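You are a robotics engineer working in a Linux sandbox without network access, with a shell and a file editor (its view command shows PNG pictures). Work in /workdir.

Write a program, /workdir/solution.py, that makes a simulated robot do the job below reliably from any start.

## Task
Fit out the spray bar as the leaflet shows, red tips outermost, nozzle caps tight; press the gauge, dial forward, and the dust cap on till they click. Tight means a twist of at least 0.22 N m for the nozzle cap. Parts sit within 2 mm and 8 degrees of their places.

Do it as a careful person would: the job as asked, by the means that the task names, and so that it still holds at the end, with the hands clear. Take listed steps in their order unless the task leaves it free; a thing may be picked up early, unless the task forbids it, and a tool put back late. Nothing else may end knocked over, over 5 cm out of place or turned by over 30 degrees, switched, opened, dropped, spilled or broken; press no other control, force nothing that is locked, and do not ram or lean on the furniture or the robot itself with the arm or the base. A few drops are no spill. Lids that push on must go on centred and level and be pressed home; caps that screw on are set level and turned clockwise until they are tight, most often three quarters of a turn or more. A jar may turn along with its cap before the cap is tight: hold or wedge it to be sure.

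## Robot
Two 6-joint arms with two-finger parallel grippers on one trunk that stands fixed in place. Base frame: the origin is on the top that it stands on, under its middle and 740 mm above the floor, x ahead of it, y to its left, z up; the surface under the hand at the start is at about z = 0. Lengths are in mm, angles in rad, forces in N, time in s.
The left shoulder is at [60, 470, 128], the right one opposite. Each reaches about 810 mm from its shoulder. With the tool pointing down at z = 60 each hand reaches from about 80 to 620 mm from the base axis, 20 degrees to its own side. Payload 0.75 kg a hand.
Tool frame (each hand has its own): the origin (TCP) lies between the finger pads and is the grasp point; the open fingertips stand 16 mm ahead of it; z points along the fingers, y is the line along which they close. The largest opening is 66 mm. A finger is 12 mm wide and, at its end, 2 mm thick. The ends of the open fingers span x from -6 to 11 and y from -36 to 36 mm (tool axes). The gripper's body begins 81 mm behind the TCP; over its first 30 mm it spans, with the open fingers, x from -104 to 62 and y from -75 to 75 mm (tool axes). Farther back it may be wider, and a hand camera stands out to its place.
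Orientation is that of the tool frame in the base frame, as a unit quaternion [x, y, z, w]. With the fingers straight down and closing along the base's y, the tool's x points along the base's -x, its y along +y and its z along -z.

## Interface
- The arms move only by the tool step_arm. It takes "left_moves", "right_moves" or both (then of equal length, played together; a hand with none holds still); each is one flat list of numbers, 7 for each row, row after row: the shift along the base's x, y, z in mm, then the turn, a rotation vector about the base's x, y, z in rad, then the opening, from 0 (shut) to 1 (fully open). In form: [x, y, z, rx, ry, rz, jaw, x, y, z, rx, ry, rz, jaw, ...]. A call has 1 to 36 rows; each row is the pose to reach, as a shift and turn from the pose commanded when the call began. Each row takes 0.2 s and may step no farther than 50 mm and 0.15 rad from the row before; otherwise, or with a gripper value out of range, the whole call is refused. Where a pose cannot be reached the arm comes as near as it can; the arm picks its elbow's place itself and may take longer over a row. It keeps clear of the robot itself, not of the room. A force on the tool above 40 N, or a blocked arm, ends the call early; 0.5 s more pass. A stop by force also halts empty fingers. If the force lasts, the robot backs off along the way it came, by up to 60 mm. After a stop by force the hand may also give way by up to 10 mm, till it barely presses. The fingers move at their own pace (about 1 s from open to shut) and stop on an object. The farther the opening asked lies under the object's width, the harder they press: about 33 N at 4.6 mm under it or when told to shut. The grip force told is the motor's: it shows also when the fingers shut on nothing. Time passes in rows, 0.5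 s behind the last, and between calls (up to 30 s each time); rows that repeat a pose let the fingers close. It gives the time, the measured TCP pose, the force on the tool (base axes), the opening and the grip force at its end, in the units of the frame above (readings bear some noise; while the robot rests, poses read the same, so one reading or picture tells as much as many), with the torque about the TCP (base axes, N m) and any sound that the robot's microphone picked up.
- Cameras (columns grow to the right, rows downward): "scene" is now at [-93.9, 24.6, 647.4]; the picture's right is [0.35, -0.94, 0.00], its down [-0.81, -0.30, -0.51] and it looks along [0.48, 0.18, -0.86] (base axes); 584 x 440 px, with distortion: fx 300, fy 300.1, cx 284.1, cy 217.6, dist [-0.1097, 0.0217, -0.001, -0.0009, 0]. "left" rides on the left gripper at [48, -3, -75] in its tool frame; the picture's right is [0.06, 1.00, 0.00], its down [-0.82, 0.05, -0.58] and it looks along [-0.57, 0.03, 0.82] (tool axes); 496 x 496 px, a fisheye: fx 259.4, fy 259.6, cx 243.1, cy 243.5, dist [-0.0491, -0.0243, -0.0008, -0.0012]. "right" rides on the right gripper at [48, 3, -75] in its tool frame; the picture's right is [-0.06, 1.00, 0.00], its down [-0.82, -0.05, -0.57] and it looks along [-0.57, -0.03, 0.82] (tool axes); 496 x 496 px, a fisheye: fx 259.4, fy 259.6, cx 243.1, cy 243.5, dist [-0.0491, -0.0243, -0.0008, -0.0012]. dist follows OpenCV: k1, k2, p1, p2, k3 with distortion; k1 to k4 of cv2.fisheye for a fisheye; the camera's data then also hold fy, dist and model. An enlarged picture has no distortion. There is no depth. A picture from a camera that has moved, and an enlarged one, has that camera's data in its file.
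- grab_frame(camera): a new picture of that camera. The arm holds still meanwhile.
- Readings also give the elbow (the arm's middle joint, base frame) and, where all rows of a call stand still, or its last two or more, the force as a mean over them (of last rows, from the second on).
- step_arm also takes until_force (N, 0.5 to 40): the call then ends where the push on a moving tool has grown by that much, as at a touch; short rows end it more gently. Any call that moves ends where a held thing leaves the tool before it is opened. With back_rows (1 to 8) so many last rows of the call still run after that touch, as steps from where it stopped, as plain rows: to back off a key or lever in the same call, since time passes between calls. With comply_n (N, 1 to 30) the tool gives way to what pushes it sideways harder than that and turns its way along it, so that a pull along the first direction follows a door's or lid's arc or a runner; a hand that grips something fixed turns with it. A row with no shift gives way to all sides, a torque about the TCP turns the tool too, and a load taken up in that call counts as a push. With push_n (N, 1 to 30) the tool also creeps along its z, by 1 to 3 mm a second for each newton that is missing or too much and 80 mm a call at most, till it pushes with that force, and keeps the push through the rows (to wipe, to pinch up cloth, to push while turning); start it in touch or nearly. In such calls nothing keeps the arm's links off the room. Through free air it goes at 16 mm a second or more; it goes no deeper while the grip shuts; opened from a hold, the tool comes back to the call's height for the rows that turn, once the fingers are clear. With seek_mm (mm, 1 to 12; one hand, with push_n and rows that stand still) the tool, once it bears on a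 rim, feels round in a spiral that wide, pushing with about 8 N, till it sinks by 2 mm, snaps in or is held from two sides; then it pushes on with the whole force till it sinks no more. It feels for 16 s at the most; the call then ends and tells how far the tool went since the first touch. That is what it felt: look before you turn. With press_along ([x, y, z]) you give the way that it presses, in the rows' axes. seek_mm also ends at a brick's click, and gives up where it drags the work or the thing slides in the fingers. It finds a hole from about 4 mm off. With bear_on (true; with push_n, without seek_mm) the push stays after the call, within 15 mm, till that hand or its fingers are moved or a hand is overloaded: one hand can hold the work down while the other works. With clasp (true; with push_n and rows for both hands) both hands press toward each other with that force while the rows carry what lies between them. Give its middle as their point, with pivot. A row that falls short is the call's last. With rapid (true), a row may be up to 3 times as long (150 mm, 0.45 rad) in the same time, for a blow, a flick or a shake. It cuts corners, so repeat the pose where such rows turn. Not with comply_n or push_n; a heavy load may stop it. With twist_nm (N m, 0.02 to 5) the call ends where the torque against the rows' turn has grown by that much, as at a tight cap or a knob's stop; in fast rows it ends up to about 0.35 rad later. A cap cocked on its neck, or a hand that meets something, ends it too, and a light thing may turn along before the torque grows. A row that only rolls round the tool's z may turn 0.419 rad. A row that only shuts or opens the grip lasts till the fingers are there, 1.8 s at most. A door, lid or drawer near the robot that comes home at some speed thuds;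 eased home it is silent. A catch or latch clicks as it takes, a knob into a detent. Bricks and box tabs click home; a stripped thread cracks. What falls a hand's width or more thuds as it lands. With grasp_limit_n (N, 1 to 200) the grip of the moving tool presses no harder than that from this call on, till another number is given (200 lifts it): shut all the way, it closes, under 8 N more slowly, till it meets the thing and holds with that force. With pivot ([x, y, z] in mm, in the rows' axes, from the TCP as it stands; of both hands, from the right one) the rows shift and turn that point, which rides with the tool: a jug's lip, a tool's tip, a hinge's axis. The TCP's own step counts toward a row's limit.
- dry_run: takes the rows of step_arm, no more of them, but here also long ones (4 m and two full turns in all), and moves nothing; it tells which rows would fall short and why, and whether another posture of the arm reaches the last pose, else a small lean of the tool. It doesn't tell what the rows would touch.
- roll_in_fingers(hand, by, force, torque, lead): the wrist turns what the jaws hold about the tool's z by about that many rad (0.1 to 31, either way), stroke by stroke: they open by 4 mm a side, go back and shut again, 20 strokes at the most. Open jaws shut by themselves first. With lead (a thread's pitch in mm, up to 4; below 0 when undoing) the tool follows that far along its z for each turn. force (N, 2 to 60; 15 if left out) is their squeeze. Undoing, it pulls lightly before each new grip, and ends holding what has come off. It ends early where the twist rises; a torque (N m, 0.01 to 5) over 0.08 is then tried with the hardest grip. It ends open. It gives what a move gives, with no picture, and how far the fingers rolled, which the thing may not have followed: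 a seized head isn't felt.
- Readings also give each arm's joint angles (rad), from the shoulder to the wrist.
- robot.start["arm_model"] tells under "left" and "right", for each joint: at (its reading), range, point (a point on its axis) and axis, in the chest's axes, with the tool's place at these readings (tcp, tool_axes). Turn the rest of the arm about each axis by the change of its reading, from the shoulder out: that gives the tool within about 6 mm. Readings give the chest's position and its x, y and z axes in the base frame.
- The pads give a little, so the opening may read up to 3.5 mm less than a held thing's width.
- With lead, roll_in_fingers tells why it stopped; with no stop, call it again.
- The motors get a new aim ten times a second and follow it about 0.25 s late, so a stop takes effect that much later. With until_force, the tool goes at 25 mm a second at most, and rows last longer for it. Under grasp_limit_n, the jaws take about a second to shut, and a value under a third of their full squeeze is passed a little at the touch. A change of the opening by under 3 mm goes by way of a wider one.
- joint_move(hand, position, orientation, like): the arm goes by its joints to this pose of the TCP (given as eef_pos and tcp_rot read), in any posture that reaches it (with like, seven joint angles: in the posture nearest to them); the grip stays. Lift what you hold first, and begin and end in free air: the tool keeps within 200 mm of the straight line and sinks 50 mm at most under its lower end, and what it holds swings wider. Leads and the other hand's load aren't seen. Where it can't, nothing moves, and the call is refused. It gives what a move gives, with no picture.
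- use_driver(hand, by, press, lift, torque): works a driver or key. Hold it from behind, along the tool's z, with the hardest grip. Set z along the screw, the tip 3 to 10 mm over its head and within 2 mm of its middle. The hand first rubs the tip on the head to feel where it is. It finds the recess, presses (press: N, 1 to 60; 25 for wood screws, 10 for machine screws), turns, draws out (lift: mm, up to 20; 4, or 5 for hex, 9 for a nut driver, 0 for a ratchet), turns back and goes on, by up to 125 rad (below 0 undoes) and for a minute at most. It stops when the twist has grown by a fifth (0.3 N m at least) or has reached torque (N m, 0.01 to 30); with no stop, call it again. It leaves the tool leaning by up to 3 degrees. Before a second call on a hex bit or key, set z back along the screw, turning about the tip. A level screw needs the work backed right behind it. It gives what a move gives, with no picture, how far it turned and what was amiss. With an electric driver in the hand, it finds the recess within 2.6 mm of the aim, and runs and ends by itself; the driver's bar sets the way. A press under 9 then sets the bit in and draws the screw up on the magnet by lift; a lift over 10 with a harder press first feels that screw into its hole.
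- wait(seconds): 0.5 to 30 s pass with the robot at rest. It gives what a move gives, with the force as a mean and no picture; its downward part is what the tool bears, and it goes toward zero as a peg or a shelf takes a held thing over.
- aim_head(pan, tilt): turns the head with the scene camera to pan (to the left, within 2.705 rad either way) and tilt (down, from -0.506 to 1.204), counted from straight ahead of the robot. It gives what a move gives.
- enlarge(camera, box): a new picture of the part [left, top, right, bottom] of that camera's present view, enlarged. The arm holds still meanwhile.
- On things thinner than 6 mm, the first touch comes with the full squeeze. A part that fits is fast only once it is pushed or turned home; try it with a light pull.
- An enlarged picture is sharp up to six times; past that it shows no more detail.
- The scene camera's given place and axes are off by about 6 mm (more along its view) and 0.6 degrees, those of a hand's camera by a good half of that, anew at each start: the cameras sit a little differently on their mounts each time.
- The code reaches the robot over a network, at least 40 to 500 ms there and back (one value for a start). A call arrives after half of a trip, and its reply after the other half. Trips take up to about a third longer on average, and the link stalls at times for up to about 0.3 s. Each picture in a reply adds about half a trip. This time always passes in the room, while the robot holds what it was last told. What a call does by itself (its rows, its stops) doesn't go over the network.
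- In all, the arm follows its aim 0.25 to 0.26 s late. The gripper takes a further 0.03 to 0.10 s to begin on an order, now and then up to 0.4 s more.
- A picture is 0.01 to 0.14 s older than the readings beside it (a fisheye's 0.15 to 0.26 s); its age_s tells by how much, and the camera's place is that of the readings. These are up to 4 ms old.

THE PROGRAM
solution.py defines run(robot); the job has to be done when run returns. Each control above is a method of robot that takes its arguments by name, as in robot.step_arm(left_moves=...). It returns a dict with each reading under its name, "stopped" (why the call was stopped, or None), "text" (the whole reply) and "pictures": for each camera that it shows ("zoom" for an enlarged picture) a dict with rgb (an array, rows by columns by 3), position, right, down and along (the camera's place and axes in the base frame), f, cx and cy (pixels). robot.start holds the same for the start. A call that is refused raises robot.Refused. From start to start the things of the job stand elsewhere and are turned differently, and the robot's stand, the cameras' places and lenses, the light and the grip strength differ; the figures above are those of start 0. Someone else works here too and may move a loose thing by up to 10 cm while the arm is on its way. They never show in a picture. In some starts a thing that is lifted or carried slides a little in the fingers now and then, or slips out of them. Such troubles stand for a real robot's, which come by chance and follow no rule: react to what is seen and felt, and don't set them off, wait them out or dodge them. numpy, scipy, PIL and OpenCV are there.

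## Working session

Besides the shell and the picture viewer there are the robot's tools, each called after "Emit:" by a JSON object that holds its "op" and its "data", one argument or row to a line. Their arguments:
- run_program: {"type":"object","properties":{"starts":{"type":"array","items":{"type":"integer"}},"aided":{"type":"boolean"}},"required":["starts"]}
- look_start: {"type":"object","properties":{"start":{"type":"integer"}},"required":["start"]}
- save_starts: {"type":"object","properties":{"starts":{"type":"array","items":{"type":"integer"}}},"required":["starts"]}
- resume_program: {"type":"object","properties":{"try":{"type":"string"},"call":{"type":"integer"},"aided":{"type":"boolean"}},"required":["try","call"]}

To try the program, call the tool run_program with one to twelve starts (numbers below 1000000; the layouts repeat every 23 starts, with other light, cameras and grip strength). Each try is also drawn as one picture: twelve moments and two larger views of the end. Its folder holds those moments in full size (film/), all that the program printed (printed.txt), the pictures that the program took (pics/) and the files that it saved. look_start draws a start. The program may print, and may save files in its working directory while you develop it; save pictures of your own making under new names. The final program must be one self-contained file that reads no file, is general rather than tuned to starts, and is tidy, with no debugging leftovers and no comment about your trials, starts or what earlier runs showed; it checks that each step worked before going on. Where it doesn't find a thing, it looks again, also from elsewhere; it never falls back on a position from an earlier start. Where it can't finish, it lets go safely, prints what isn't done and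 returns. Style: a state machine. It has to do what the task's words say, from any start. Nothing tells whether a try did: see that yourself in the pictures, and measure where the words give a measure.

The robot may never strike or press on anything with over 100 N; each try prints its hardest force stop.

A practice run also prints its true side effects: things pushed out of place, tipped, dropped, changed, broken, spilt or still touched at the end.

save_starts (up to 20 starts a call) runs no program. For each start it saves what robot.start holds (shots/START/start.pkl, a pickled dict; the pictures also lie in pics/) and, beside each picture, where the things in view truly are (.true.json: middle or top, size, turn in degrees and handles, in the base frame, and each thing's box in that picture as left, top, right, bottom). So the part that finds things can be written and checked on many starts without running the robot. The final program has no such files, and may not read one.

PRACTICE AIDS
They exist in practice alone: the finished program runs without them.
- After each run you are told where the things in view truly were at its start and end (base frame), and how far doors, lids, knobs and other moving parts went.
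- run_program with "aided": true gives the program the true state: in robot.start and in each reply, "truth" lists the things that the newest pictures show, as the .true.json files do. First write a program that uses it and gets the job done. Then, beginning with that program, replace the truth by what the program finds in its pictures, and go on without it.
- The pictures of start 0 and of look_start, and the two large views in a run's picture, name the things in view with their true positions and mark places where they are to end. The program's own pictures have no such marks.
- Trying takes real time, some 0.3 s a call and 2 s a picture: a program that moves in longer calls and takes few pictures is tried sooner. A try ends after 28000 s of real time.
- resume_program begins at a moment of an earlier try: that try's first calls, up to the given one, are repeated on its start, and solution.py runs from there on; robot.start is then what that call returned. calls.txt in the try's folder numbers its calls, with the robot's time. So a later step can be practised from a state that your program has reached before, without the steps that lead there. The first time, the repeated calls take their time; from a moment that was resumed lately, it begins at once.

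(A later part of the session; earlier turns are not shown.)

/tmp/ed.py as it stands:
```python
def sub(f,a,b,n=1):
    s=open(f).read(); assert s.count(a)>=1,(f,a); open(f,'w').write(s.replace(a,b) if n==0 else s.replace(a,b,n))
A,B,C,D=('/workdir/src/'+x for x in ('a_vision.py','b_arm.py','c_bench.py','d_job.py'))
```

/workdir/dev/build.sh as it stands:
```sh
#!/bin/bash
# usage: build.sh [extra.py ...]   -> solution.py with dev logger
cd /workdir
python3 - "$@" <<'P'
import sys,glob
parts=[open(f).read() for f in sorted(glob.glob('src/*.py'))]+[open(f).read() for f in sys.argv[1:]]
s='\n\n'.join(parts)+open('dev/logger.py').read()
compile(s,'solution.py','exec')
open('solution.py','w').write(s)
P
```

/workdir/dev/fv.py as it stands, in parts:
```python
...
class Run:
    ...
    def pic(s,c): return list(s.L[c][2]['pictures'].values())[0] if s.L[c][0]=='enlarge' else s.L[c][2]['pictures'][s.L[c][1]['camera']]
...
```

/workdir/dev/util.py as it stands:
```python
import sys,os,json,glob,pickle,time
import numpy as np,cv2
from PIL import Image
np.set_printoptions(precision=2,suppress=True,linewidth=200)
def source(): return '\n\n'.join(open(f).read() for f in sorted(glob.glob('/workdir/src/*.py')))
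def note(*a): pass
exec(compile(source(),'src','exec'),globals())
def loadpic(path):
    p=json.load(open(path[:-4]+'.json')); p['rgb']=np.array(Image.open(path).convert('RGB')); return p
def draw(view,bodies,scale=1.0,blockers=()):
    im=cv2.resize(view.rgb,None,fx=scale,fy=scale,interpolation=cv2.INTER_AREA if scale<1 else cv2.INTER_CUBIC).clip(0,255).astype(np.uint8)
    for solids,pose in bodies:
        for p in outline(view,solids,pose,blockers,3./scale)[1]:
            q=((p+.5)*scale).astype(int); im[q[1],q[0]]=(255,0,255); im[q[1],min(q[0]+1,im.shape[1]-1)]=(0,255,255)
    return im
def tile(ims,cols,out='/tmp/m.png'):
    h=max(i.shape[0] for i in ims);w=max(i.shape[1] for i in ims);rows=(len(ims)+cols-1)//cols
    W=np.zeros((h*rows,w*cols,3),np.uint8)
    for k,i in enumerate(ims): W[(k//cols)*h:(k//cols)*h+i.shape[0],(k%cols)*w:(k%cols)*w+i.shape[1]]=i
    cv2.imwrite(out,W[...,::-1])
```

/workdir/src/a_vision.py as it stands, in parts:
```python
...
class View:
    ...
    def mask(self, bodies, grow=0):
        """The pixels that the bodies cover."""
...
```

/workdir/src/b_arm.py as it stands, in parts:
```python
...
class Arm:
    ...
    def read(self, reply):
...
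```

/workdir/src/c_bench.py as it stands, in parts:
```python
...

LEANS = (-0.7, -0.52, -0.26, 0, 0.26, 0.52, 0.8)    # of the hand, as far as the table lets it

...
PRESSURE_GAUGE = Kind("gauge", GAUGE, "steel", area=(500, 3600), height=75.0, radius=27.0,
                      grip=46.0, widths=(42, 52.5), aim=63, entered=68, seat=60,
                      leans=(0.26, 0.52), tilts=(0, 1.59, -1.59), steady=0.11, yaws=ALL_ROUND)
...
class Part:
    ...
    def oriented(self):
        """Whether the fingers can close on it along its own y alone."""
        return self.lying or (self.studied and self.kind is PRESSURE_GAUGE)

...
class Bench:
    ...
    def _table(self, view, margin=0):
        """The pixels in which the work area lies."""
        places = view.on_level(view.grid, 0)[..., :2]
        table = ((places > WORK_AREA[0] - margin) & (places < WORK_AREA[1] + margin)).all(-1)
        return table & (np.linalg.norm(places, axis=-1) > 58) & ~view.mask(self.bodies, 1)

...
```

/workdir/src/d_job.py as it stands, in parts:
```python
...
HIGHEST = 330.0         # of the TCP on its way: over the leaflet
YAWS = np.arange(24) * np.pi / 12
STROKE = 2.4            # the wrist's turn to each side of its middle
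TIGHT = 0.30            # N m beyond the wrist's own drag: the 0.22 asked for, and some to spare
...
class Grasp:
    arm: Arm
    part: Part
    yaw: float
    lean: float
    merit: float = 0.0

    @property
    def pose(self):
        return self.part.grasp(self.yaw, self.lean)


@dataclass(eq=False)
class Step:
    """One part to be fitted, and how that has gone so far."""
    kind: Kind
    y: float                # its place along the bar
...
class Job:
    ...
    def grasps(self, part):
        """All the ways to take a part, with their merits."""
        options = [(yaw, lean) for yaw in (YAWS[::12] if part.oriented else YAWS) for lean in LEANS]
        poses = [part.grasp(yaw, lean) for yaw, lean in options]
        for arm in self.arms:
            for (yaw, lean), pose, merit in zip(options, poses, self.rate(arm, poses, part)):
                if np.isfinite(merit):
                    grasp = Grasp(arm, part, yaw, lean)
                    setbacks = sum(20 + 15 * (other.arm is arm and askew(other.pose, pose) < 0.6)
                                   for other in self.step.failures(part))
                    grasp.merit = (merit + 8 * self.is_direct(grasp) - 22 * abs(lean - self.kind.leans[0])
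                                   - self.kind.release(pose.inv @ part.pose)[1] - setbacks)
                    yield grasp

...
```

Emit:
{"op": "run_program", "data": {
  "starts": [4,13,12],
  "aided": true
}}

```text
start 4: the program ran to its end; ended at 515 s after 363 calls; force stops 0; side effects: none; picture: runs/021_start4/film.png
truly, at the start (base frame, mm): blue strainer middle [48.0, 268.0, 16.0], turned -70.0 degrees; blue strainer middle [65.0, 221.0, 16.0], turned -70.0 degrees; blue strainer middle [82.0, 174.0, 16.0], turned -70.0 degrees; blue strainer middle [99.0, 127.0, 16.0], turned -70.0 degrees; red cone tip middle [224.0, 126.0, 10.0], turned -81.0 degrees; yellow cone tip middle [129.0, 10.0, 10.0], turned -127.0 degrees; yellow cone tip middle [278.0, -85.0, 10.0], turned -96.0 degrees; red cone tip middle [111.0, 64.0, 10.0], turned -65.0 degrees; nozzle cap middle [74.0, -33.0, 9.0], turned -88.0 degrees; nozzle cap middle [271.0, -8.0, 9.0], turned -103.0 degrees; nozzle cap middle [405.0, -108.0, 9.0], turned -105.0 degrees; nozzle cap middle [262.0, -248.0, 9.0], turned -77.0 degrees; pressure gauge middle [305.0, 414.0, 38.0], turned -87.0 degrees; orange dust cap middle [162.0, 342.0, 9.0], turned -111.0 degrees; leaflet middle [524.0, 476.0, 133.0], turned -108.0 degrees; strainer rack middle [74.0, 197.0, 7.0], turned -70.0 degrees
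truly, at the end (base frame, mm): blue strainer middle [48.0, 268.0, 16.0], turned -70.0 degrees; blue strainer middle [82.0, 174.0, 16.0], turned -70.0 degrees; blue strainer middle [99.0, 127.0, 16.0], turned -70.0 degrees; red cone tip middle [224.0, 126.0, 10.0], turned -81.0 degrees; yellow cone tip middle [129.0, 10.0, 10.0], turned -127.0 degrees; yellow cone tip middle [278.0, -85.0, 10.0], turned -96.0 degrees; red cone tip middle [111.0, 64.0, 10.0], turned -65.0 degrees; nozzle cap middle [74.0, -33.0, 9.0], turned -88.0 degrees; nozzle cap middle [271.0, -8.0, 9.0], turned -103.0 degrees; nozzle cap middle [405.0, -108.0, 9.0], turned -105.0 degrees; nozzle cap middle [262.0, -248.0, 9.0], turned -77.0 degrees; pressure gauge middle [305.0, 414.0, 38.0], turned -87.0 degrees; orange dust cap middle [162.0, 342.0, 9.0], turned -111.0 degrees; leaflet middle [525.0, 476.0, 133.0], turned -107.0 degrees; strainer rack middle [74.0, 197.0, 7.0], turned -70.0 degrees
strainer: forced drop
strainer: it is not where it seemed to be
strainer: it is not where it seemed to be
strainer: it is not where it seemed to be
strainer: it is not where it seemed to be
strainer: it is not where it seemed to be
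strainer: it is not where it seemed to be
strainer: it is not where it seemed to be
strainer: it is not where it seemed to be
strainer: it is not where it seemed to be
strainer: it is not where it seemed to be
strainer: it is not where it seemed to be
strainer: it is not where it seemed to be
strainer: it is not where it seemed to be
strainer: it is not where it seemed to be
strainer: it is not where it seemed to be
strainer: it is not where it seemed to be
strainer: it is not where it seemed to be
strainer: it is not where it seemed to be
strainer: it is not where it seemed to be
strainer: it is not where it seemed to be
strainer: it is not where it seemed to be
strainer: it is not where it seemed to be
strainer: none is to be found within reach
Not done: strainer, +108 mm along the bar
Not done: gauge, +176 mm along the bar
Not done: dust cap, -176 mm along the bar

start 13: the program ran to its end; ended at 554 s after 355 calls; force stops 0; side effects: none; picture: runs/021_start13/film.png
truly, at the start (base frame, mm): blue strainer middle [55.0, 252.0, 16.0], turned -81.0 degrees; blue strainer middle [63.0, 202.0, 16.0], turned -81.0 degrees; blue strainer middle [71.0, 153.0, 16.0], turned -81.0 degrees; blue strainer middle [79.0, 104.0, 16.0], turned -81.0 degrees; red cone tip middle [195.0, 176.0, 10.0], turned -89.0 degrees; yellow cone tip middle [227.0, 15.0, 10.0], turned -68.0 degrees; yellow cone tip middle [114.0, 2.0, 10.0], turned -58.0 degrees; red cone tip middle [157.0, 31.0, 10.0], turned -69.0 degrees; nozzle cap middle [99.0, -132.0, 9.0], turned -119.0 degrees; nozzle cap middle [386.0, -100.0, 9.0], turned -75.0 degrees; nozzle cap middle [285.0, -142.0, 9.0], turned -120.0 degrees; nozzle cap middle [199.0, -179.0, 9.0], turned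 -106.0 degrees; pressure gauge middle [357.0, 330.0, 38.0], turned -55.0 degrees; orange dust cap middle [94.0, 346.0, 9.0], turned -95.0 degrees; strainer rack middle [67.0, 178.0, 7.0], turned -81.0 degrees; leaflet middle [606.0, 388.0, 133.0], turned -95.0 degrees
truly, at the end (base frame, mm): blue strainer middle [55.0, 251.0, 16.0], turned -81.0 degrees; blue strainer middle [300.0, 258.0, 63.0], turned 57.0 degrees; blue strainer middle [71.0, 153.0, 16.0], turned -81.0 degrees; blue strainer middle [79.0, 103.0, 16.0], turned -81.0 degrees; red cone tip middle [195.0, 176.0, 10.0], turned -89.0 degrees; yellow cone tip middle [227.0, 15.0, 10.0], turned -68.0 degrees; yellow cone tip middle [114.0, 2.0, 10.0], turned -58.0 degrees; red cone tip middle [157.0, 31.0, 10.0], turned -69.0 degrees; nozzle cap middle [99.0, -132.0, 9.0], turned -119.0 degrees; nozzle cap middle [386.0, -100.0, 9.0], turned -75.0 degrees; nozzle cap middle [285.0, -142.0, 9.0], turned -120.0 degrees; nozzle cap middle [199.0, -179.0, 9.0], turned -106.0 degrees; pressure gauge middle [406.0, 581.0, 37.0], turned 39.0 degrees; orange dust cap middle [94.0, 346.0, 9.0], turned -95.0 degrees; leaflet middle [606.0, 388.0, 133.0], turned -95.0 degrees; strainer rack middle [67.0, 177.0, 7.0], turned -81.0 degrees
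strainer: forced drop
gauge: forced drop
gauge: it is not where it seemed to be
gauge: it is not where it seemed to be
gauge: it is not where it seemed to be
gauge: it is not where it seemed to be
gauge: it is not where it seemed to be
gauge: it is not where it seemed to be
gauge: it is not where it seemed to be
gauge: it is not where it seemed to be
gauge: it is not where it seemed to be
gauge: it is not where it seemed to be
gauge: it is not where it seemed to be
gauge: it is not where it seemed to be
gauge: none is to be found within reach
Not done: gauge, +176 mm along the bar
Not done: dust cap, -176 mm along the bar

start 12: the program ran to its end; ended at 821 s after 612 calls; force stops 0; side effects: none; picture: runs/021_start12/film.png
truly, at the start (base frame, mm): blue strainer middle [146.0, 280.0, 16.0], turned -92.0 degrees; blue strainer middle [144.0, 230.0, 16.0], turned -92.0 degrees; blue strainer middle [143.0, 180.0, 16.0], turned -92.0 degrees; blue strainer middle [141.0, 130.0, 16.0], turned -92.0 degrees; red cone tip middle [253.0, 160.0, 10.0], turned -90.0 degrees; yellow cone tip middle [133.0, -50.0, 10.0], turned -112.0 degrees; yellow cone tip middle [107.0, 38.0, 10.0], turned -67.0 degrees; red cone tip middle [248.0, 10.0, 10.0], turned -118.0 degrees; nozzle cap middle [87.0, -154.0, 9.0], turned -83.0 degrees; nozzle cap middle [347.0, -6.0, 9.0], turned -65.0 degrees; nozzle cap middle [418.0, -123.0, 9.0], turned -66.0 degrees; nozzle cap middle [352.0, -96.0, 9.0], turned -69.0 degrees; pressure gauge middle [294.0, 425.0, 38.0], turned -92.0 degrees; orange dust cap middle [135.0, 346.0, 9.0], turned -65.0 degrees; leaflet middle [495.0, 330.0, 133.0], turned -105.0 degrees; strainer rack middle [143.0, 205.0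, 7.0], turned -92.0 degrees
truly, at the end (base frame, mm): blue strainer middle [146.0, 279.0, 16.0], turned -92.0 degrees; blue strainer middle [144.0, 230.0, 16.0], turned -92.0 degrees; blue strainer middle [143.0, 180.0, 16.0], turned -92.0 degrees; blue strainer middle [300.0, 258.0, 63.0], turned -170.0 degrees; red cone tip middle [253.0, 160.0, 10.0], turned -90.0 degrees; yellow cone tip middle [133.0, -50.0, 10.0], turned -112.0 degrees; yellow cone tip middle [107.0, 38.0, 10.0], turned -67.0 degrees; red cone tip middle [248.0, 10.0, 10.0], turned -118.0 degrees; nozzle cap middle [87.0, -154.0, 9.0], turned -83.0 degrees; nozzle cap middle [347.0, -6.0, 9.0], turned -65.0 degrees; nozzle cap middle [418.0, -123.0, 9.0], turned -66.0 degrees; nozzle cap middle [352.0, -96.0, 9.0], turned -69.0 degrees; pressure gauge middle [289.0, 396.0, 12.0], turned 89.0 degrees; orange dust cap middle [135.0, 346.0, 9.0], turned -65.0 degrees; leaflet middle [495.0, 330.0, 133.0], turned -105.0 degrees; strainer rack middle [143.0, 205.0, 7.0], turned -92.0 degrees
strainer: forced drop
gauge: forced drop
gauge: no hand gets at it
gauge: no hand gets at it
gauge: the right arm: out of reach
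gauge: the right arm: out of reach
gauge: no hand gets at it
gauge: the right arm: out of reach
gauge: it is not where it seemed to be
gauge: it is not where it seemed to be
gauge: no hand gets at it
gauge: it is not where it seemed to be
gauge: the right arm: out of reach
gauge: no hand gets at it
gauge: the right arm: out of reach
gauge: no hand gets at it
gauge: it is not where it seemed to be
gauge: none is to be found within reach
Not done: gauge, +176 mm along the bar
Not done: dust cap, -176 mm along the bar
```

```bash
cd /workdir; for s in 4 13 12; do echo "== $s"; grep "TRUE\|leads\| part \|plan\|climb\|TROUBLE\|ferry to\|set down" runs/021_start$s/dev.txt | awk '/forced drop/{n++} n>='$([ $s = 4 ] && echo 1 || echo 2) | grep -v "not where" | awk '!(/TRUE/ && seen[$4 $5 $6]++)' | cut -c1-135 | head -$([ $s = 12 ] && echo 42 || echo 22); done
```

```text
== 4
 28    43 TROUBLE forced drop
 32    48 climb 330.00 [300.0]
 34    52 TRUE [([309.0, 133.0, 8.0], 81)]
 35    52 leads [array([527., 785.])]
 36    52 plan left [526.96 784.73   4.  ] 8.21 0.26 30.00
 38    59 part [537.18 812.1    5.63] [10.21 27.37  1.63] [0.09 0.67] 0.05 3
 44    68 TRUE []
 57    83 leads [array([384., -97.]), array([339., 237.])]
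 58    83 plan left [338.75 236.95   4.  ] 15.72 0.00 180.00
 61    91 part [327.14 216.71   7.61] [-11.6  -20.24   3.61] [ 80.79 -88.57] 0.44 24
 69   104 plan right [383.85 -97.05   4.  ] 6.83 0.00 45.00
 71   108 part [ 389.14 -117.46    4.12] [  5.29 -20.4    0.12] [0.08 1.87] 0.10 7
 77   116 climb 186.00 []
 78   116 plan left [338.75 236.95   4.  ] -9.87 0.00 -30.00
 78   116 climb 186.00 []
 80   120 part [310.83 215.83   6.34] [-27.91 -21.12   2.34] [80.82  0.09] 0.46 24
102   146 leads [array([ 227., -249.])]
103   146 plan right [ 226.99 -249.34    4.  ] 7.16 0.00 -30.00
105   150 part [ 245.7  -255.68    4.86] [18.71 -6.34  0.86] [0.05 0.3 ] 0.10 7
112   157 plan right [ 226.99 -249.34    4.  ] -33.22 0.00 60.00
114   162 part [ 244.23 -244.7     6.42] [17.24  4.64  2.42] [  80.77 -132.25] 0.10 7
121   170 leads [array([ 72., 164.]), array([ 38., 258.]), array([ 89., 116.]), array([517., 782.])]
== 13
102   165 TROUBLE forced drop
108   173 TRUE [([406.0, 581.0, 37.0], 169)]
109   173 plan left [387.87 581.56   0.  ] 21.67 0.26 -0.00
111   178 part [392.25 581.7   -0.98] [ 4.37  0.14 -0.98] [  0.65 127.74] 0.48 43
118   188 leads []
134   211 leads []
150   232 leads []
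151   232 leads [array([388., 581.])]
152   232 plan left [387.86 581.28   0.  ] -6.46 0.26 45.00
154   238 part [439.48 604.68  17.19] [51.62 23.4  17.19] [ 91.41 166.56] 0.24 28
176   269 leads []
192   290 leads [array([ 102., -128.]), array([ 290., -140.])]
193   290 plan right [ 290.17 -139.9     0.  ] 13.92 0.26 60.00
195   295 part [ 295.8  -127.44    0.68] [ 5.63 12.46  0.68] [  0.02 153.02] 0.29 7
202   305 plan right [ 101.7  -128.44    0.  ] 13.88 0.26 90.00
204   311 part [ 101.54 -109.43    1.02] [-0.16 19.02  1.02] [ 0.01 -1.9 ] 0.39 7
211   322 plan right [ 101.7  -128.44    0.  ] -6.67 0.26 45.00
213   328 part [  80.69 -128.35   -1.15] [-21.01   0.1   -1.15] [   0.21 -102.69] 0.17 15
220   338 plan right [ 290.17 -139.9     0.  ] -26.70 0.26 15.00
222   343 part [ 300.48 -133.44    0.58] [10.31  6.47  0.58] [  0.01 104.59] 0.39 7
229   354 plan right [ 290.17 -139.9     0.  ] -46.87 0.26 105.00
231   361 part [ 278.12 -152.77   -0.13] [-12.04 -12.87  -0.13] [  0.38 -58.15] 0.17 16
== 12
118   211 TROUBLE forced drop
124   220 TRUE [([289.0, 396.0, 12.0], 91)]
125   220 plan left [272.67 390.79   0.  ] 14.04 0.26 -0.00
127   226 part [331.57 398.97  13.3 ] [58.9   8.18 13.3 ] [ 91.02 179.89] 0.98 105
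127   226 TROUBLE no hand gets at it
134   236 plan left [272.67 390.79   0.  ] -5.96 0.26 -0.00
136   242 part [331.22 398.23  12.77] [58.56  7.44 12.77] [ 90.99 179.86] 0.98 104
136   242 TROUBLE no hand gets at it
143   252 leads [array([-80.,   9.])]
181   252 plan right [-79.76   8.95   0.  ] -14.94 -0.70 -120.00
183   285 TROUBLE the right arm: out of reach
235   298 plan right [-79.76   8.95   0.  ] -49.94 -0.70 -120.00
237   333 TROUBLE the right arm: out of reach
257   367 leads []
273   390 leads []
274   390 plan left [272.67 390.79   0.  ] -25.96 0.26 -0.00
276   395 part [331.49 398.46  13.01] [58.82  7.67 13.01] [ 91.05 179.93] 0.98 106
276   395 TROUBLE no hand gets at it
283   405 leads [array([-81.,   9.]), array([273., 391.])]
331   405 plan right [-81.05   8.55   0.  ] -83.59 -0.70 -120.00
333   444 TROUBLE the right arm: out of reach
353   478 leads [array([286., 400.]), array([277., 407.])]
369   502 leads [array([  95., -149.])]
370   502 plan right [  94.72 -149.07    0.  ] 13.89 0.26 90.00
372   507 part [  92.75 -135.12    0.69] [-1.96 13.95  0.69] [0.   3.17] 0.41 7
379   520 plan right [  94.72 -149.07    0.  ] -6.68 0.26 45.00
381   526 part [ 102.08 -141.69    0.51] [7.37 7.38 0.51] [  0.01 128.24] 0.29 7
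388   537 plan left [272.56 390.77   0.  ] -45.86 0.26 -0.00
390   542 part [331.3  398.52  12.74] [58.74  7.74 12.74] [ 90.98 179.85] 1.00 108
390   542 TROUBLE no hand gets at it
397   552 plan right [  94.72 -149.07    0.  ] -46.89 0.26 135.00
400   562 part [ 104.5  -146.37    0.29] [9.79 2.7  0.29] [  0.37 -47.87] 0.15 14
408   576 leads [array([273., 391.]), array([-79.,  10.])]
454   576 plan right [-79.19   9.86   0.  ] -120.68 -0.70 -120.00
456   614 TROUBLE the right arm: out of reach
476   647 leads [array([286., 400.]), array([278., 407.])]
492   670 leads [array([  95., -150.])]
493   670 plan left [272.67 390.79   0.  ] -65.96 0.26 -0.00
495   674 part [331.39 398.69  13.02] [58.72  7.9  13.02] [ 91.03 179.83] 0.99 108
495   674 TROUBLE no hand gets at it
502   685 leads [array([-81.,   9.]), array([273., 391.])]
551   685 plan right [-81.38   9.4    0.  ] -153.44 -0.70 -120.00
```

```bash
cd /workdir/dev && python3 - <<'P'
from fv import *
ims=[]
for s in (4,13,12):
    R=Run('021_start%d'%s); c=[k for k,l in enumerate(R.L) if l[0]=='grab_frame' and l[1]['camera']=='scene'][-1]
    ims.append(R.pic(c)['rgb'])
tile(ims,3)
P
```

```text
(no output)
```

View /tmp/m.png

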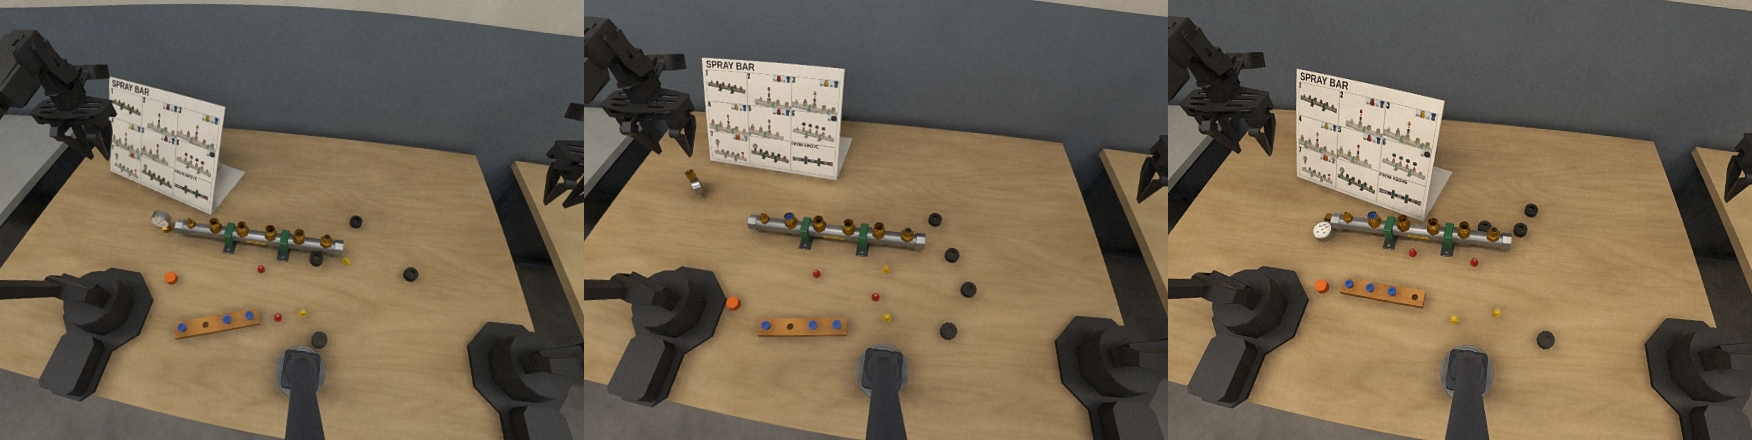

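```bash
cd /workdir && python3 - <<'P'
exec(open('/tmp/ed.py').read())
sub(C,'''        return table & (np.linalg.norm(places, axis=-1) > 58) & ~view.mask(self.bodies, 1)''','''        trunk = np.hypot(np.maximum(places[..., 0], 0), places[..., 1]) < 58
        return table & ~trunk & ~view.mask(self.bodies, 1)''')
sub(C,'''    @property
    def body(self):''','''    @property
    def sides(self):
        """The yaws at which the hand can take it; from its own, if it is oriented."""
        if self.lying and self.kind is PRESSURE_GAUGE:
            return YAWS[np.abs(np.sin(YAWS)) < 0.8]     # across its round case, clear of its socket
        return YAWS[::12] if self.oriented else YAWS

    @property
    def body(self):''')
sub(C,'''LEANS = (''','''YAWS = np.arange(24) * np.pi / 12
LEANS = (''')
sub(D,'''YAWS = np.arange(24) * np.pi / 12
''','')
sub(D,'for yaw in (YAWS[::12] if part.oriented else YAWS) for lean','for yaw in part.sides for lean')
P
dev/build.sh
```

```text
(no output)
```

Emit:
{"op": "run_program", "data": {
  "starts": [24,26,31,32,37,39],
  "aided": true
}}

```text
start 24: the program ran to its end; ended at 1158 s after 707 calls; force stops 0; side effects: none; picture: runs/022_start24/film.png
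truly, at the start (base frame, mm): blue strainer middle [126.0, 282.0, 16.0], turned -65.0 degrees; blue strainer middle [147.0, 236.0, 16.0], turned -65.0 degrees; blue strainer middle [168.0, 191.0, 16.0], turned -65.0 degrees; blue strainer middle [189.0, 145.0, 16.0], turned -65.0 degrees; red cone tip middle [251.0, 161.0, 10.0], turned -113.0 degrees; yellow cone tip middle [243.0, -53.0, 10.0], turned -53.0 degrees; yellow cone tip middle [122.0, 12.0, 10.0], turned -59.0 degrees; red cone tip middle [229.0, 69.0, 10.0], turned -69.0 degrees; nozzle cap middle [194.0, -202.0, 9.0], turned -69.0 degrees; nozzle cap middle [335.0, -71.0, 9.0], turned -69.0 degrees; nozzle cap middle [445.0, -180.0, 9.0], turned -99.0 degrees; nozzle cap middle [387.0, -150.0, 9.0], turned -98.0 degrees; pressure gauge middle [426.0, 363.0, 38.0], turned -59.0 degrees; orange dust cap middle [328.0, 490.0, 9.0], turned -57.0 degrees; strainer rack middle [157.0, 213.0, 7.0], turned -65.0 degrees; leaflet middle [617.0, 394.0, 133.0], turned -79.0 degrees
truly, at the end (base frame, mm): blue strainer middle [300.0, 258.0, 63.0], turned 10.0 degrees; blue strainer middle [300.0, 186.0, 63.0], turned 6.0 degrees; blue strainer middle [300.0, 114.0, 63.0], turned 12.0 degrees; blue strainer middle [300.0, 42.0, 63.0], turned 4.0 degrees; red cone tip middle [300.0, 43.0, 83.0], turned 80.0 degrees; yellow cone tip middle [299.0, 114.0, 83.0], turned -69.0 degrees; yellow cone tip middle [299.0, 187.0, 83.0], turned 31.0 degrees; red cone tip middle [300.0, 258.0, 83.0], turned -40.0 degrees; nozzle cap middle [300.0, 258.0, 74.0], turned 3.0 degrees; nozzle cap middle [300.0, 42.0, 74.0], turned -85.0 degrees; nozzle cap middle [300.0, 186.0, 74.0], turned 22.0 degrees; nozzle cap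 middle [300.0, 114.0, 74.0], turned -14.0 degrees; pressure gauge middle [300.0, 326.0, 98.0], turned -90.0 degrees; orange dust cap middle [300.0, -26.0, 69.0], turned 132.0 degrees; strainer rack middle [156.0, 215.0, 7.0], turned -65.0 degrees; leaflet middle [617.0, 394.0, 133.0], turned -79.0 degrees
dust cap: it is not where it seemed to be

start 26: the program ran to its end; ended at 1041 s after 702 calls; force stops 0; side effects: none; picture: runs/022_start26/film.png
truly, at the start (base frame, mm): blue strainer middle [171.0, 287.0, 16.0], turned -58.0 degrees; blue strainer middle [197.0, 245.0, 16.0], turned -58.0 degrees; blue strainer middle [223.0, 202.0, 16.0], turned -58.0 degrees; blue strainer middle [250.0, 160.0, 16.0], turned -58.0 degrees; red cone tip middle [128.0, 92.0, 10.0], turned -94.0 degrees; yellow cone tip middle [71.0, 62.0, 10.0], turned -112.0 degrees; yellow cone tip middle [163.0, -76.0, 10.0], turned -84.0 degrees; red cone tip middle [179.0, 87.0, 10.0], turned -78.0 degrees; nozzle cap middle [196.0, -171.0, 9.0], turned -93.0 degrees; nozzle cap middle [337.0, -77.0, 9.0], turned -111.0 degrees; nozzle cap middle [323.0, -185.0, 9.0], turned -117.0 degrees; nozzle cap middle [295.0, -243.0, 9.0], turned -94.0 degrees; pressure gauge middle [443.0, 396.0, 38.0], turned -115.0 degrees; orange dust cap middle [271.0, 442.0, 9.0], turned -60.0 degrees; strainer rack middle [210.0, 223.0, 7.0], turned -58.0 degrees; leaflet middle [596.0, 375.0, 133.0], turned -86.0 degrees
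truly, at the end (base frame, mm): blue strainer middle [300.0, 114.0, 63.0], turned 3.0 degrees; blue strainer middle [301.0, 186.0, 63.0], turned 3.0 degrees; blue strainer middle [300.0, 258.0, 63.0], turned -9.0 degrees; blue strainer middle [300.0, 42.0, 63.0], turned -55.0 degrees; red cone tip middle [300.0, 257.0, 83.0], turned -4.0 degrees; yellow cone tip middle [300.0, 113.0, 83.0], turned -159.0 degrees; yellow cone tip middle [300.0, 187.0, 83.0], turned -11.0 degrees; red cone tip middle [301.0, 43.0, 83.0], turned -14.0 degrees; nozzle cap middle [300.0, 114.0, 74.0], turned -21.0 degrees; nozzle cap middle [300.0, 42.0, 74.0], turned -124.0 degrees; nozzle cap middle [300.0, 258.0, 74.0], turned -29.0 degrees; nozzle cap middle [300.0, 186.0, 74.0], turned -7.0 degrees; pressure gauge middle [300.0, 326.0, 98.0], turned -90.0 degrees; orange dust cap middle [300.0, -26.0, 69.0], turned 147.0 degrees; strainer rack middle [209.0, 225.0, 7.0], turned -58.0 degrees; leaflet middle [596.0, 375.0, 133.0], turned -86.0 degrees
nozzle cap: it is not where it seemed to be

start 31: the program ran to its end; ended at 1094 s after 663 calls; force stops 0; side effects: none; picture: runs/022_start31/film.png
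truly, at the start (base frame, mm): blue strainer middle [246.0, 408.0, 16.0], turned -122.0 degrees; blue strainer middle [219.0, 365.0, 16.0], turned -122.0 degrees; blue strainer middle [193.0, 323.0, 16.0], turned -122.0 degrees; blue strainer middle [166.0, 281.0, 16.0], turned -122.0 degrees; red cone tip middle [223.0, 167.0, 10.0], turned -102.0 degrees; yellow cone tip middle [256.0, -14.0, 10.0], turned -111.0 degrees; yellow cone tip middle [138.0, -8.0, 10.0], turned -54.0 degrees; red cone tip middle [88.0, 102.0, 10.0], turned -103.0 degrees; nozzle cap middle [139.0, -155.0, 9.0], turned -119.0 degrees; nozzle cap middle [317.0, -91.0, 9.0], turned -85.0 degrees; nozzle cap middle [446.0, -144.0, 9.0], turned -72.0 degrees; nozzle cap middle [288.0, -166.0, 9.0], turned -61.0 degrees; pressure gauge middle [358.0, 339.0, 38.0], turned -65.0 degrees; orange dust cap middle [339.0, 496.0, 9.0], turned -100.0 degrees; leaflet middle [593.0, 436.0, 133.0], turned -96.0 degrees; strainer rack middle [206.0, 344.0, 7.0], turned -122.0 degrees
truly, at the end (base frame, mm): blue strainer middle [300.0, 42.0, 63.0], turned -106.0 degrees; blue strainer middle [300.0, 114.0, 63.0], turned -89.0 degrees; blue strainer middle [300.0, 185.0, 63.0], turned -77.0 degrees; blue strainer middle [300.0, 258.0, 63.0], turned -51.0 degrees; red cone tip middle [300.0, 258.0, 83.0], turned -26.0 degrees; yellow cone tip middle [299.0, 114.0, 83.0], turned 68.0 degrees; yellow cone tip middle [300.0, 187.0, 83.0], turned 14.0 degrees; red cone tip middle [300.0, 42.0, 83.0], turned -44.0 degrees; nozzle cap middle [300.0, 258.0, 74.0], turned -60.0 degrees; nozzle cap middle [300.0, 42.0, 74.0], turned -72.0 degrees; nozzle cap middle [300.0, 186.0, 74.0], turned 32.0 degrees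; nozzle cap middle [300.0, 114.0, 74.0], turned 13.0 degrees; pressure gauge middle [300.0, 326.0, 98.0], turned -91.0 degrees; orange dust cap middle [300.0, -26.0, 69.0], turned 93.0 degrees; strainer rack middle [206.0, 344.0, 7.0], turned -122.0 degrees; leaflet middle [593.0, 436.0, 133.0], turned -96.0 degrees
yellow tip: it is not where it seemed to be

start 32: the program ran to its end; ended at 1216 s after 662 calls; force stops 0; side effects: none; picture: runs/022_start32/film.png
truly, at the start (base frame, mm): blue strainer middle [91.0, 296.0, 16.0], turned -75.0 degrees; blue strainer middle [103.0, 248.0, 16.0], turned -75.0 degrees; blue strainer middle [116.0, 200.0, 16.0], turned -75.0 degrees; blue strainer middle [129.0, 151.0, 16.0], turned -75.0 degrees; red cone tip middle [190.0, 86.0, 10.0], turned -104.0 degrees; yellow cone tip middle [86.0, 57.0, 10.0], turned -79.0 degrees; yellow cone tip middle [162.0, -92.0, 10.0], turned -125.0 degrees; red cone tip middle [131.0, 60.0, 10.0], turned -53.0 degrees; nozzle cap middle [100.0, -68.0, 9.0], turned -88.0 degrees; nozzle cap middle [250.0, -57.0, 9.0], turned -104.0 degrees; nozzle cap middle [433.0, -158.0, 9.0], turned -104.0 degrees; nozzle cap middle [353.0, -143.0, 9.0], turned -67.0 degrees; pressure gauge middle [331.0, 485.0, 38.0], turned -70.0 degrees; orange dust cap middle [262.0, 410.0, 9.0], turned -77.0 degrees; leaflet middle [578.0, 382.0, 133.0], turned -70.0 degrees; strainer rack middle [110.0, 224.0, 7.0], turned -75.0 degrees
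truly, at the end (base frame, mm): blue strainer middle [300.0, 258.0, 63.0], turned -2.0 degrees; red cone tip middle [299.0, 258.0, 83.0], turned -29.0 degrees; yellow cone tip middle [300.0, 187.0, 83.0], turned -129.0 degrees; yellow cone tip middle [300.0, 114.0, 83.0], turned -50.0 degrees; red cone tip middle [300.0, 43.0, 83.0], turned 22.0 degrees; nozzle cap middle [300.0, 258.0, 74.0], turned -46.0 degrees; nozzle cap middle [300.0, 42.0, 74.0], turned 18.0 degrees; nozzle cap middle [300.0, 114.0, 74.0], turned -10.0 degrees; nozzle cap middle [300.0, 186.0, 74.0], turned 23.0 degrees; pressure gauge middle [300.0, 326.0, 98.0], turned -91.0 degrees; orange dust cap middle [300.0, -26.0, 69.0], turned 42.0 degrees; leaflet middle [578.0, 382.0, 133.0], turned -70.0 degrees; strainer rack middle [110.0, 223.0, 7.0], turned -75.0 degrees

start 37: the program ran to its end; ended at 1104 s after 641 calls; force stops 0; side effects: none; picture: runs/022_start37/film.png
truly, at the start (base frame, mm): blue strainer middle [178.0, 263.0, 16.0], turned -122.0 degrees; blue strainer middle [152.0, 221.0, 16.0], turned -122.0 degrees; blue strainer middle [125.0, 178.0, 16.0], turned -122.0 degrees; blue strainer middle [99.0, 136.0, 16.0], turned -122.0 degrees; red cone tip middle [186.0, 58.0, 10.0], turned -124.0 degrees; yellow cone tip middle [232.0, -20.0, 10.0], turned -108.0 degrees; yellow cone tip middle [181.0, -73.0, 10.0], turned -77.0 degrees; red cone tip middle [132.0, 54.0, 10.0], turned -78.0 degrees; nozzle cap middle [115.0, -73.0, 9.0], turned -126.0 degrees; nozzle cap middle [203.0, -165.0, 9.0], turned -58.0 degrees; nozzle cap middle [277.0, -91.0, 9.0], turned -88.0 degrees; nozzle cap middle [375.0, -225.0, 9.0], turned -65.0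 degrees; pressure gauge middle [249.0, 368.0, 38.0], turned -77.0 degrees; orange dust cap middle [197.0, 343.0, 9.0], turned -108.0 degrees; leaflet middle [473.0, 369.0, 133.0], turned -93.0 degrees
truly, at the end (base frame, mm): blue strainer middle [300.0, 258.0, 63.0], turned -65.0 degrees; blue strainer middle [300.0, 114.0, 63.0], turned -52.0 degrees; blue strainer middle [299.0, 186.0, 63.0], turned -49.0 degrees; red cone tip middle [300.0, 258.0, 83.0], turned -50.0 degrees; yellow cone tip middle [301.0, 186.0, 83.0], turned -94.0 degrees; yellow cone tip middle [301.0, 114.0, 83.0], turned -2.0 degrees; red cone tip middle [300.0, 42.0, 83.0], turned -3.0 degrees; nozzle cap middle [300.0, 258.0, 74.0], turned -54.0 degrees; nozzle cap middle [300.0, 186.0, 74.0], turned 20.0 degrees; nozzle cap middle [300.0, 42.0, 74.0], turned -12.0 degrees; nozzle cap middle [300.0, 114.0, 74.0], turned 55.0 degrees; pressure gauge middle [300.0, 326.0, 98.0], turned -91.0 degrees; orange dust cap middle [300.0, -26.0, 69.0], turned -93.0 degrees; leaflet middle [473.0, 369.0, 133.0], turned -93.0 degrees; strainer rack middle [138.0, 201.0, 7.0], turned -122.0 degrees

start 39: the program ran to its end; ended at 1248 s after 663 calls; force stops 0; side effects: none; picture: runs/022_start39/film.png
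truly, at the start (base frame, mm): blue strainer middle [184.0, 295.0, 16.0], turned -117.0 degrees; blue strainer middle [161.0, 251.0, 16.0], turned -117.0 degrees; blue strainer middle [138.0, 207.0, 16.0], turned -117.0 degrees; blue strainer middle [114.0, 162.0, 16.0], turned -117.0 degrees; red cone tip middle [149.0, 63.0, 10.0], turned -68.0 degrees; yellow cone tip middle [109.0, 15.0, 10.0], turned -73.0 degrees; yellow cone tip middle [276.0, -109.0, 10.0], turned -66.0 degrees; red cone tip middle [194.0, -3.0, 10.0], turned -75.0 degrees; nozzle cap middle [187.0, -198.0, 9.0], turned -75.0 degrees; nozzle cap middle [353.0, -8.0, 9.0], turned -100.0 degrees; nozzle cap middle [400.0, -164.0, 9.0], turned -108.0 degrees; nozzle cap middle [315.0, -196.0, 9.0], turned -64.0 degrees; pressure gauge middle [411.0, 332.0, 38.0], turned -67.0 degrees; orange dust cap middle [233.0, 466.0, 9.0], turned -101.0 degrees; strainer rack middle [149.0, 229.0, 7.0], turned -117.0 degrees; leaflet middle [606.0, 378.0, 133.0], turned -78.0 degrees
truly, at the end (base frame, mm): blue strainer middle [300.0, 42.0, 63.0], turned -57.0 degrees; blue strainer middle [300.0, 186.0, 63.0], turned -58.0 degrees; blue strainer middle [300.0, 258.0, 63.0], turned -41.0 degrees; red cone tip middle [300.0, 41.0, 83.0], turned 6.0 degrees; yellow cone tip middle [300.0, 187.0, 83.0], turned -73.0 degrees; yellow cone tip middle [300.0, 114.0, 83.0], turned 21.0 degrees; red cone tip middle [300.0, 258.0, 83.0], turned -4.0 degrees; nozzle cap middle [300.0, 114.0, 74.0], turned -2.0 degrees; nozzle cap middle [300.0, 42.0, 74.0], turned 62.0 degrees; nozzle cap middle [300.0, 258.0, 74.0], turned 0.0 degrees; nozzle cap middle [300.0, 186.0, 74.0], turned 42.0 degrees; pressure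 gauge middle [300.0, 326.0, 98.0], turned -90.0 degrees; orange dust cap middle [300.0, -26.0, 69.0], turned 107.0 degrees; strainer rack middle [150.0, 230.0, 7.0], turned -118.0 degrees; leaflet middle [606.0, 378.0, 133.0], turned -78.0 degrees
```

```bash
cd /workdir && cp -r src /tmp/src_022; for s in 24 26 31 32 37 39; do echo "== $s"; grep -c "STATE" runs/022_start$s/dev.txt; grep "TROUBLE\|RETRY\|climb\|STOPPED.*force\|STATE \(search\|unscrew\)" runs/022_start$s/dev.txt | cut -c1-110; done; cat dev/sum.py
```

```text
== 24
176
181   254 RETRY
669  1100 TROUBLE it is not where it seemed to be
== 26
182
190   242 RETRY
269   338 TROUBLE it is not where it seemed to be
== 31
176
101   137 TROUBLE it is not where it seemed to be
== 32
170
== 37
170
== 39
170
import sys,re,glob
# one line per pick
for d in sys.argv[1:]:
    print(d)
    row=''
    for l in open(d+'/dev.txt'):
        w=l.split()
        if len(w)<3: continue
        nums=re.findall(r'-?\d+\.\d*(?:e[-+]\d+)?',l[10:]); f=[float(x) for x in nums]
        if w[2]=='STATE' and w[3] in ('search','unscrew'): row+=' '+w[3].upper()
        elif w[2]=='STATE' and w[3]=='survey':
            if row: print(row)
            row='%4s %4s %-4s'%(w[0],w[1],w[4][:4]); first=True; n=0
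        elif w[2]=='plan': row+=' %s m%.0f l%.1f y%.0f'%(w[3][0],f[3],f[4],f[5]); pl=(w[3][0],f[4])
        elif w[2]=='replan':
            if (w[3][0],f[1])!=pl: row+=' >%s m%.0f l%.1f y%.0f'%(w[3][0],f[0],f[1],f[2])
        elif w[2]=='part': row+=' z%.0f%s(%.2f)'%(f[2],'' if f[6]<8 else 'T%.0f'%f[6],f[8])
        elif w[2]=='grasp' : row+=' miss%.1f'%f[2]
        elif w[2]=='opening' and ' o' not in row: row+=' o%.1f'%f[0]
        elif w[2]=='held' and first: row+=' h%.1f,%.1f'%(f[0],f[2]); first=False
        elif w[2]=='ferry': row+=' FERRY'
        elif w[2]=='offset' and f[2]<95: row+=' |%.1f@%.1f'%((f[0]**2+f[1]**2)**.5,f[2])
        elif w[2]=='stroke': row=re.sub(r' s[0-9.]+$','',row)+' s%.1f'%f[0]
        elif w[2]=='torque': row+=' t%.2f'%f[0]
        elif w[2]=='pressed': row+=' p'+w[3]+w[4][:4]
        elif w[2]=='check': row+=' CHK %.1f@%.1f l%.0f(%.2f)'%((f[0]**2+f[1]**2)**.5,f[2],f[3],f[5])
        elif w[2]=='TRUE': row+=' '+''.join(w[3:]).replace('.0','')[:60]
        elif w[2]=='set': row+=' down%.0f/%.0f'%(f[2],f[3])
        elif w[2]=='RETRY': row+=' RETRY'
        elif w[2]=='TROUBLE': row+=' !!'+' '.join(w[3:])[:60]
    print(row)
```

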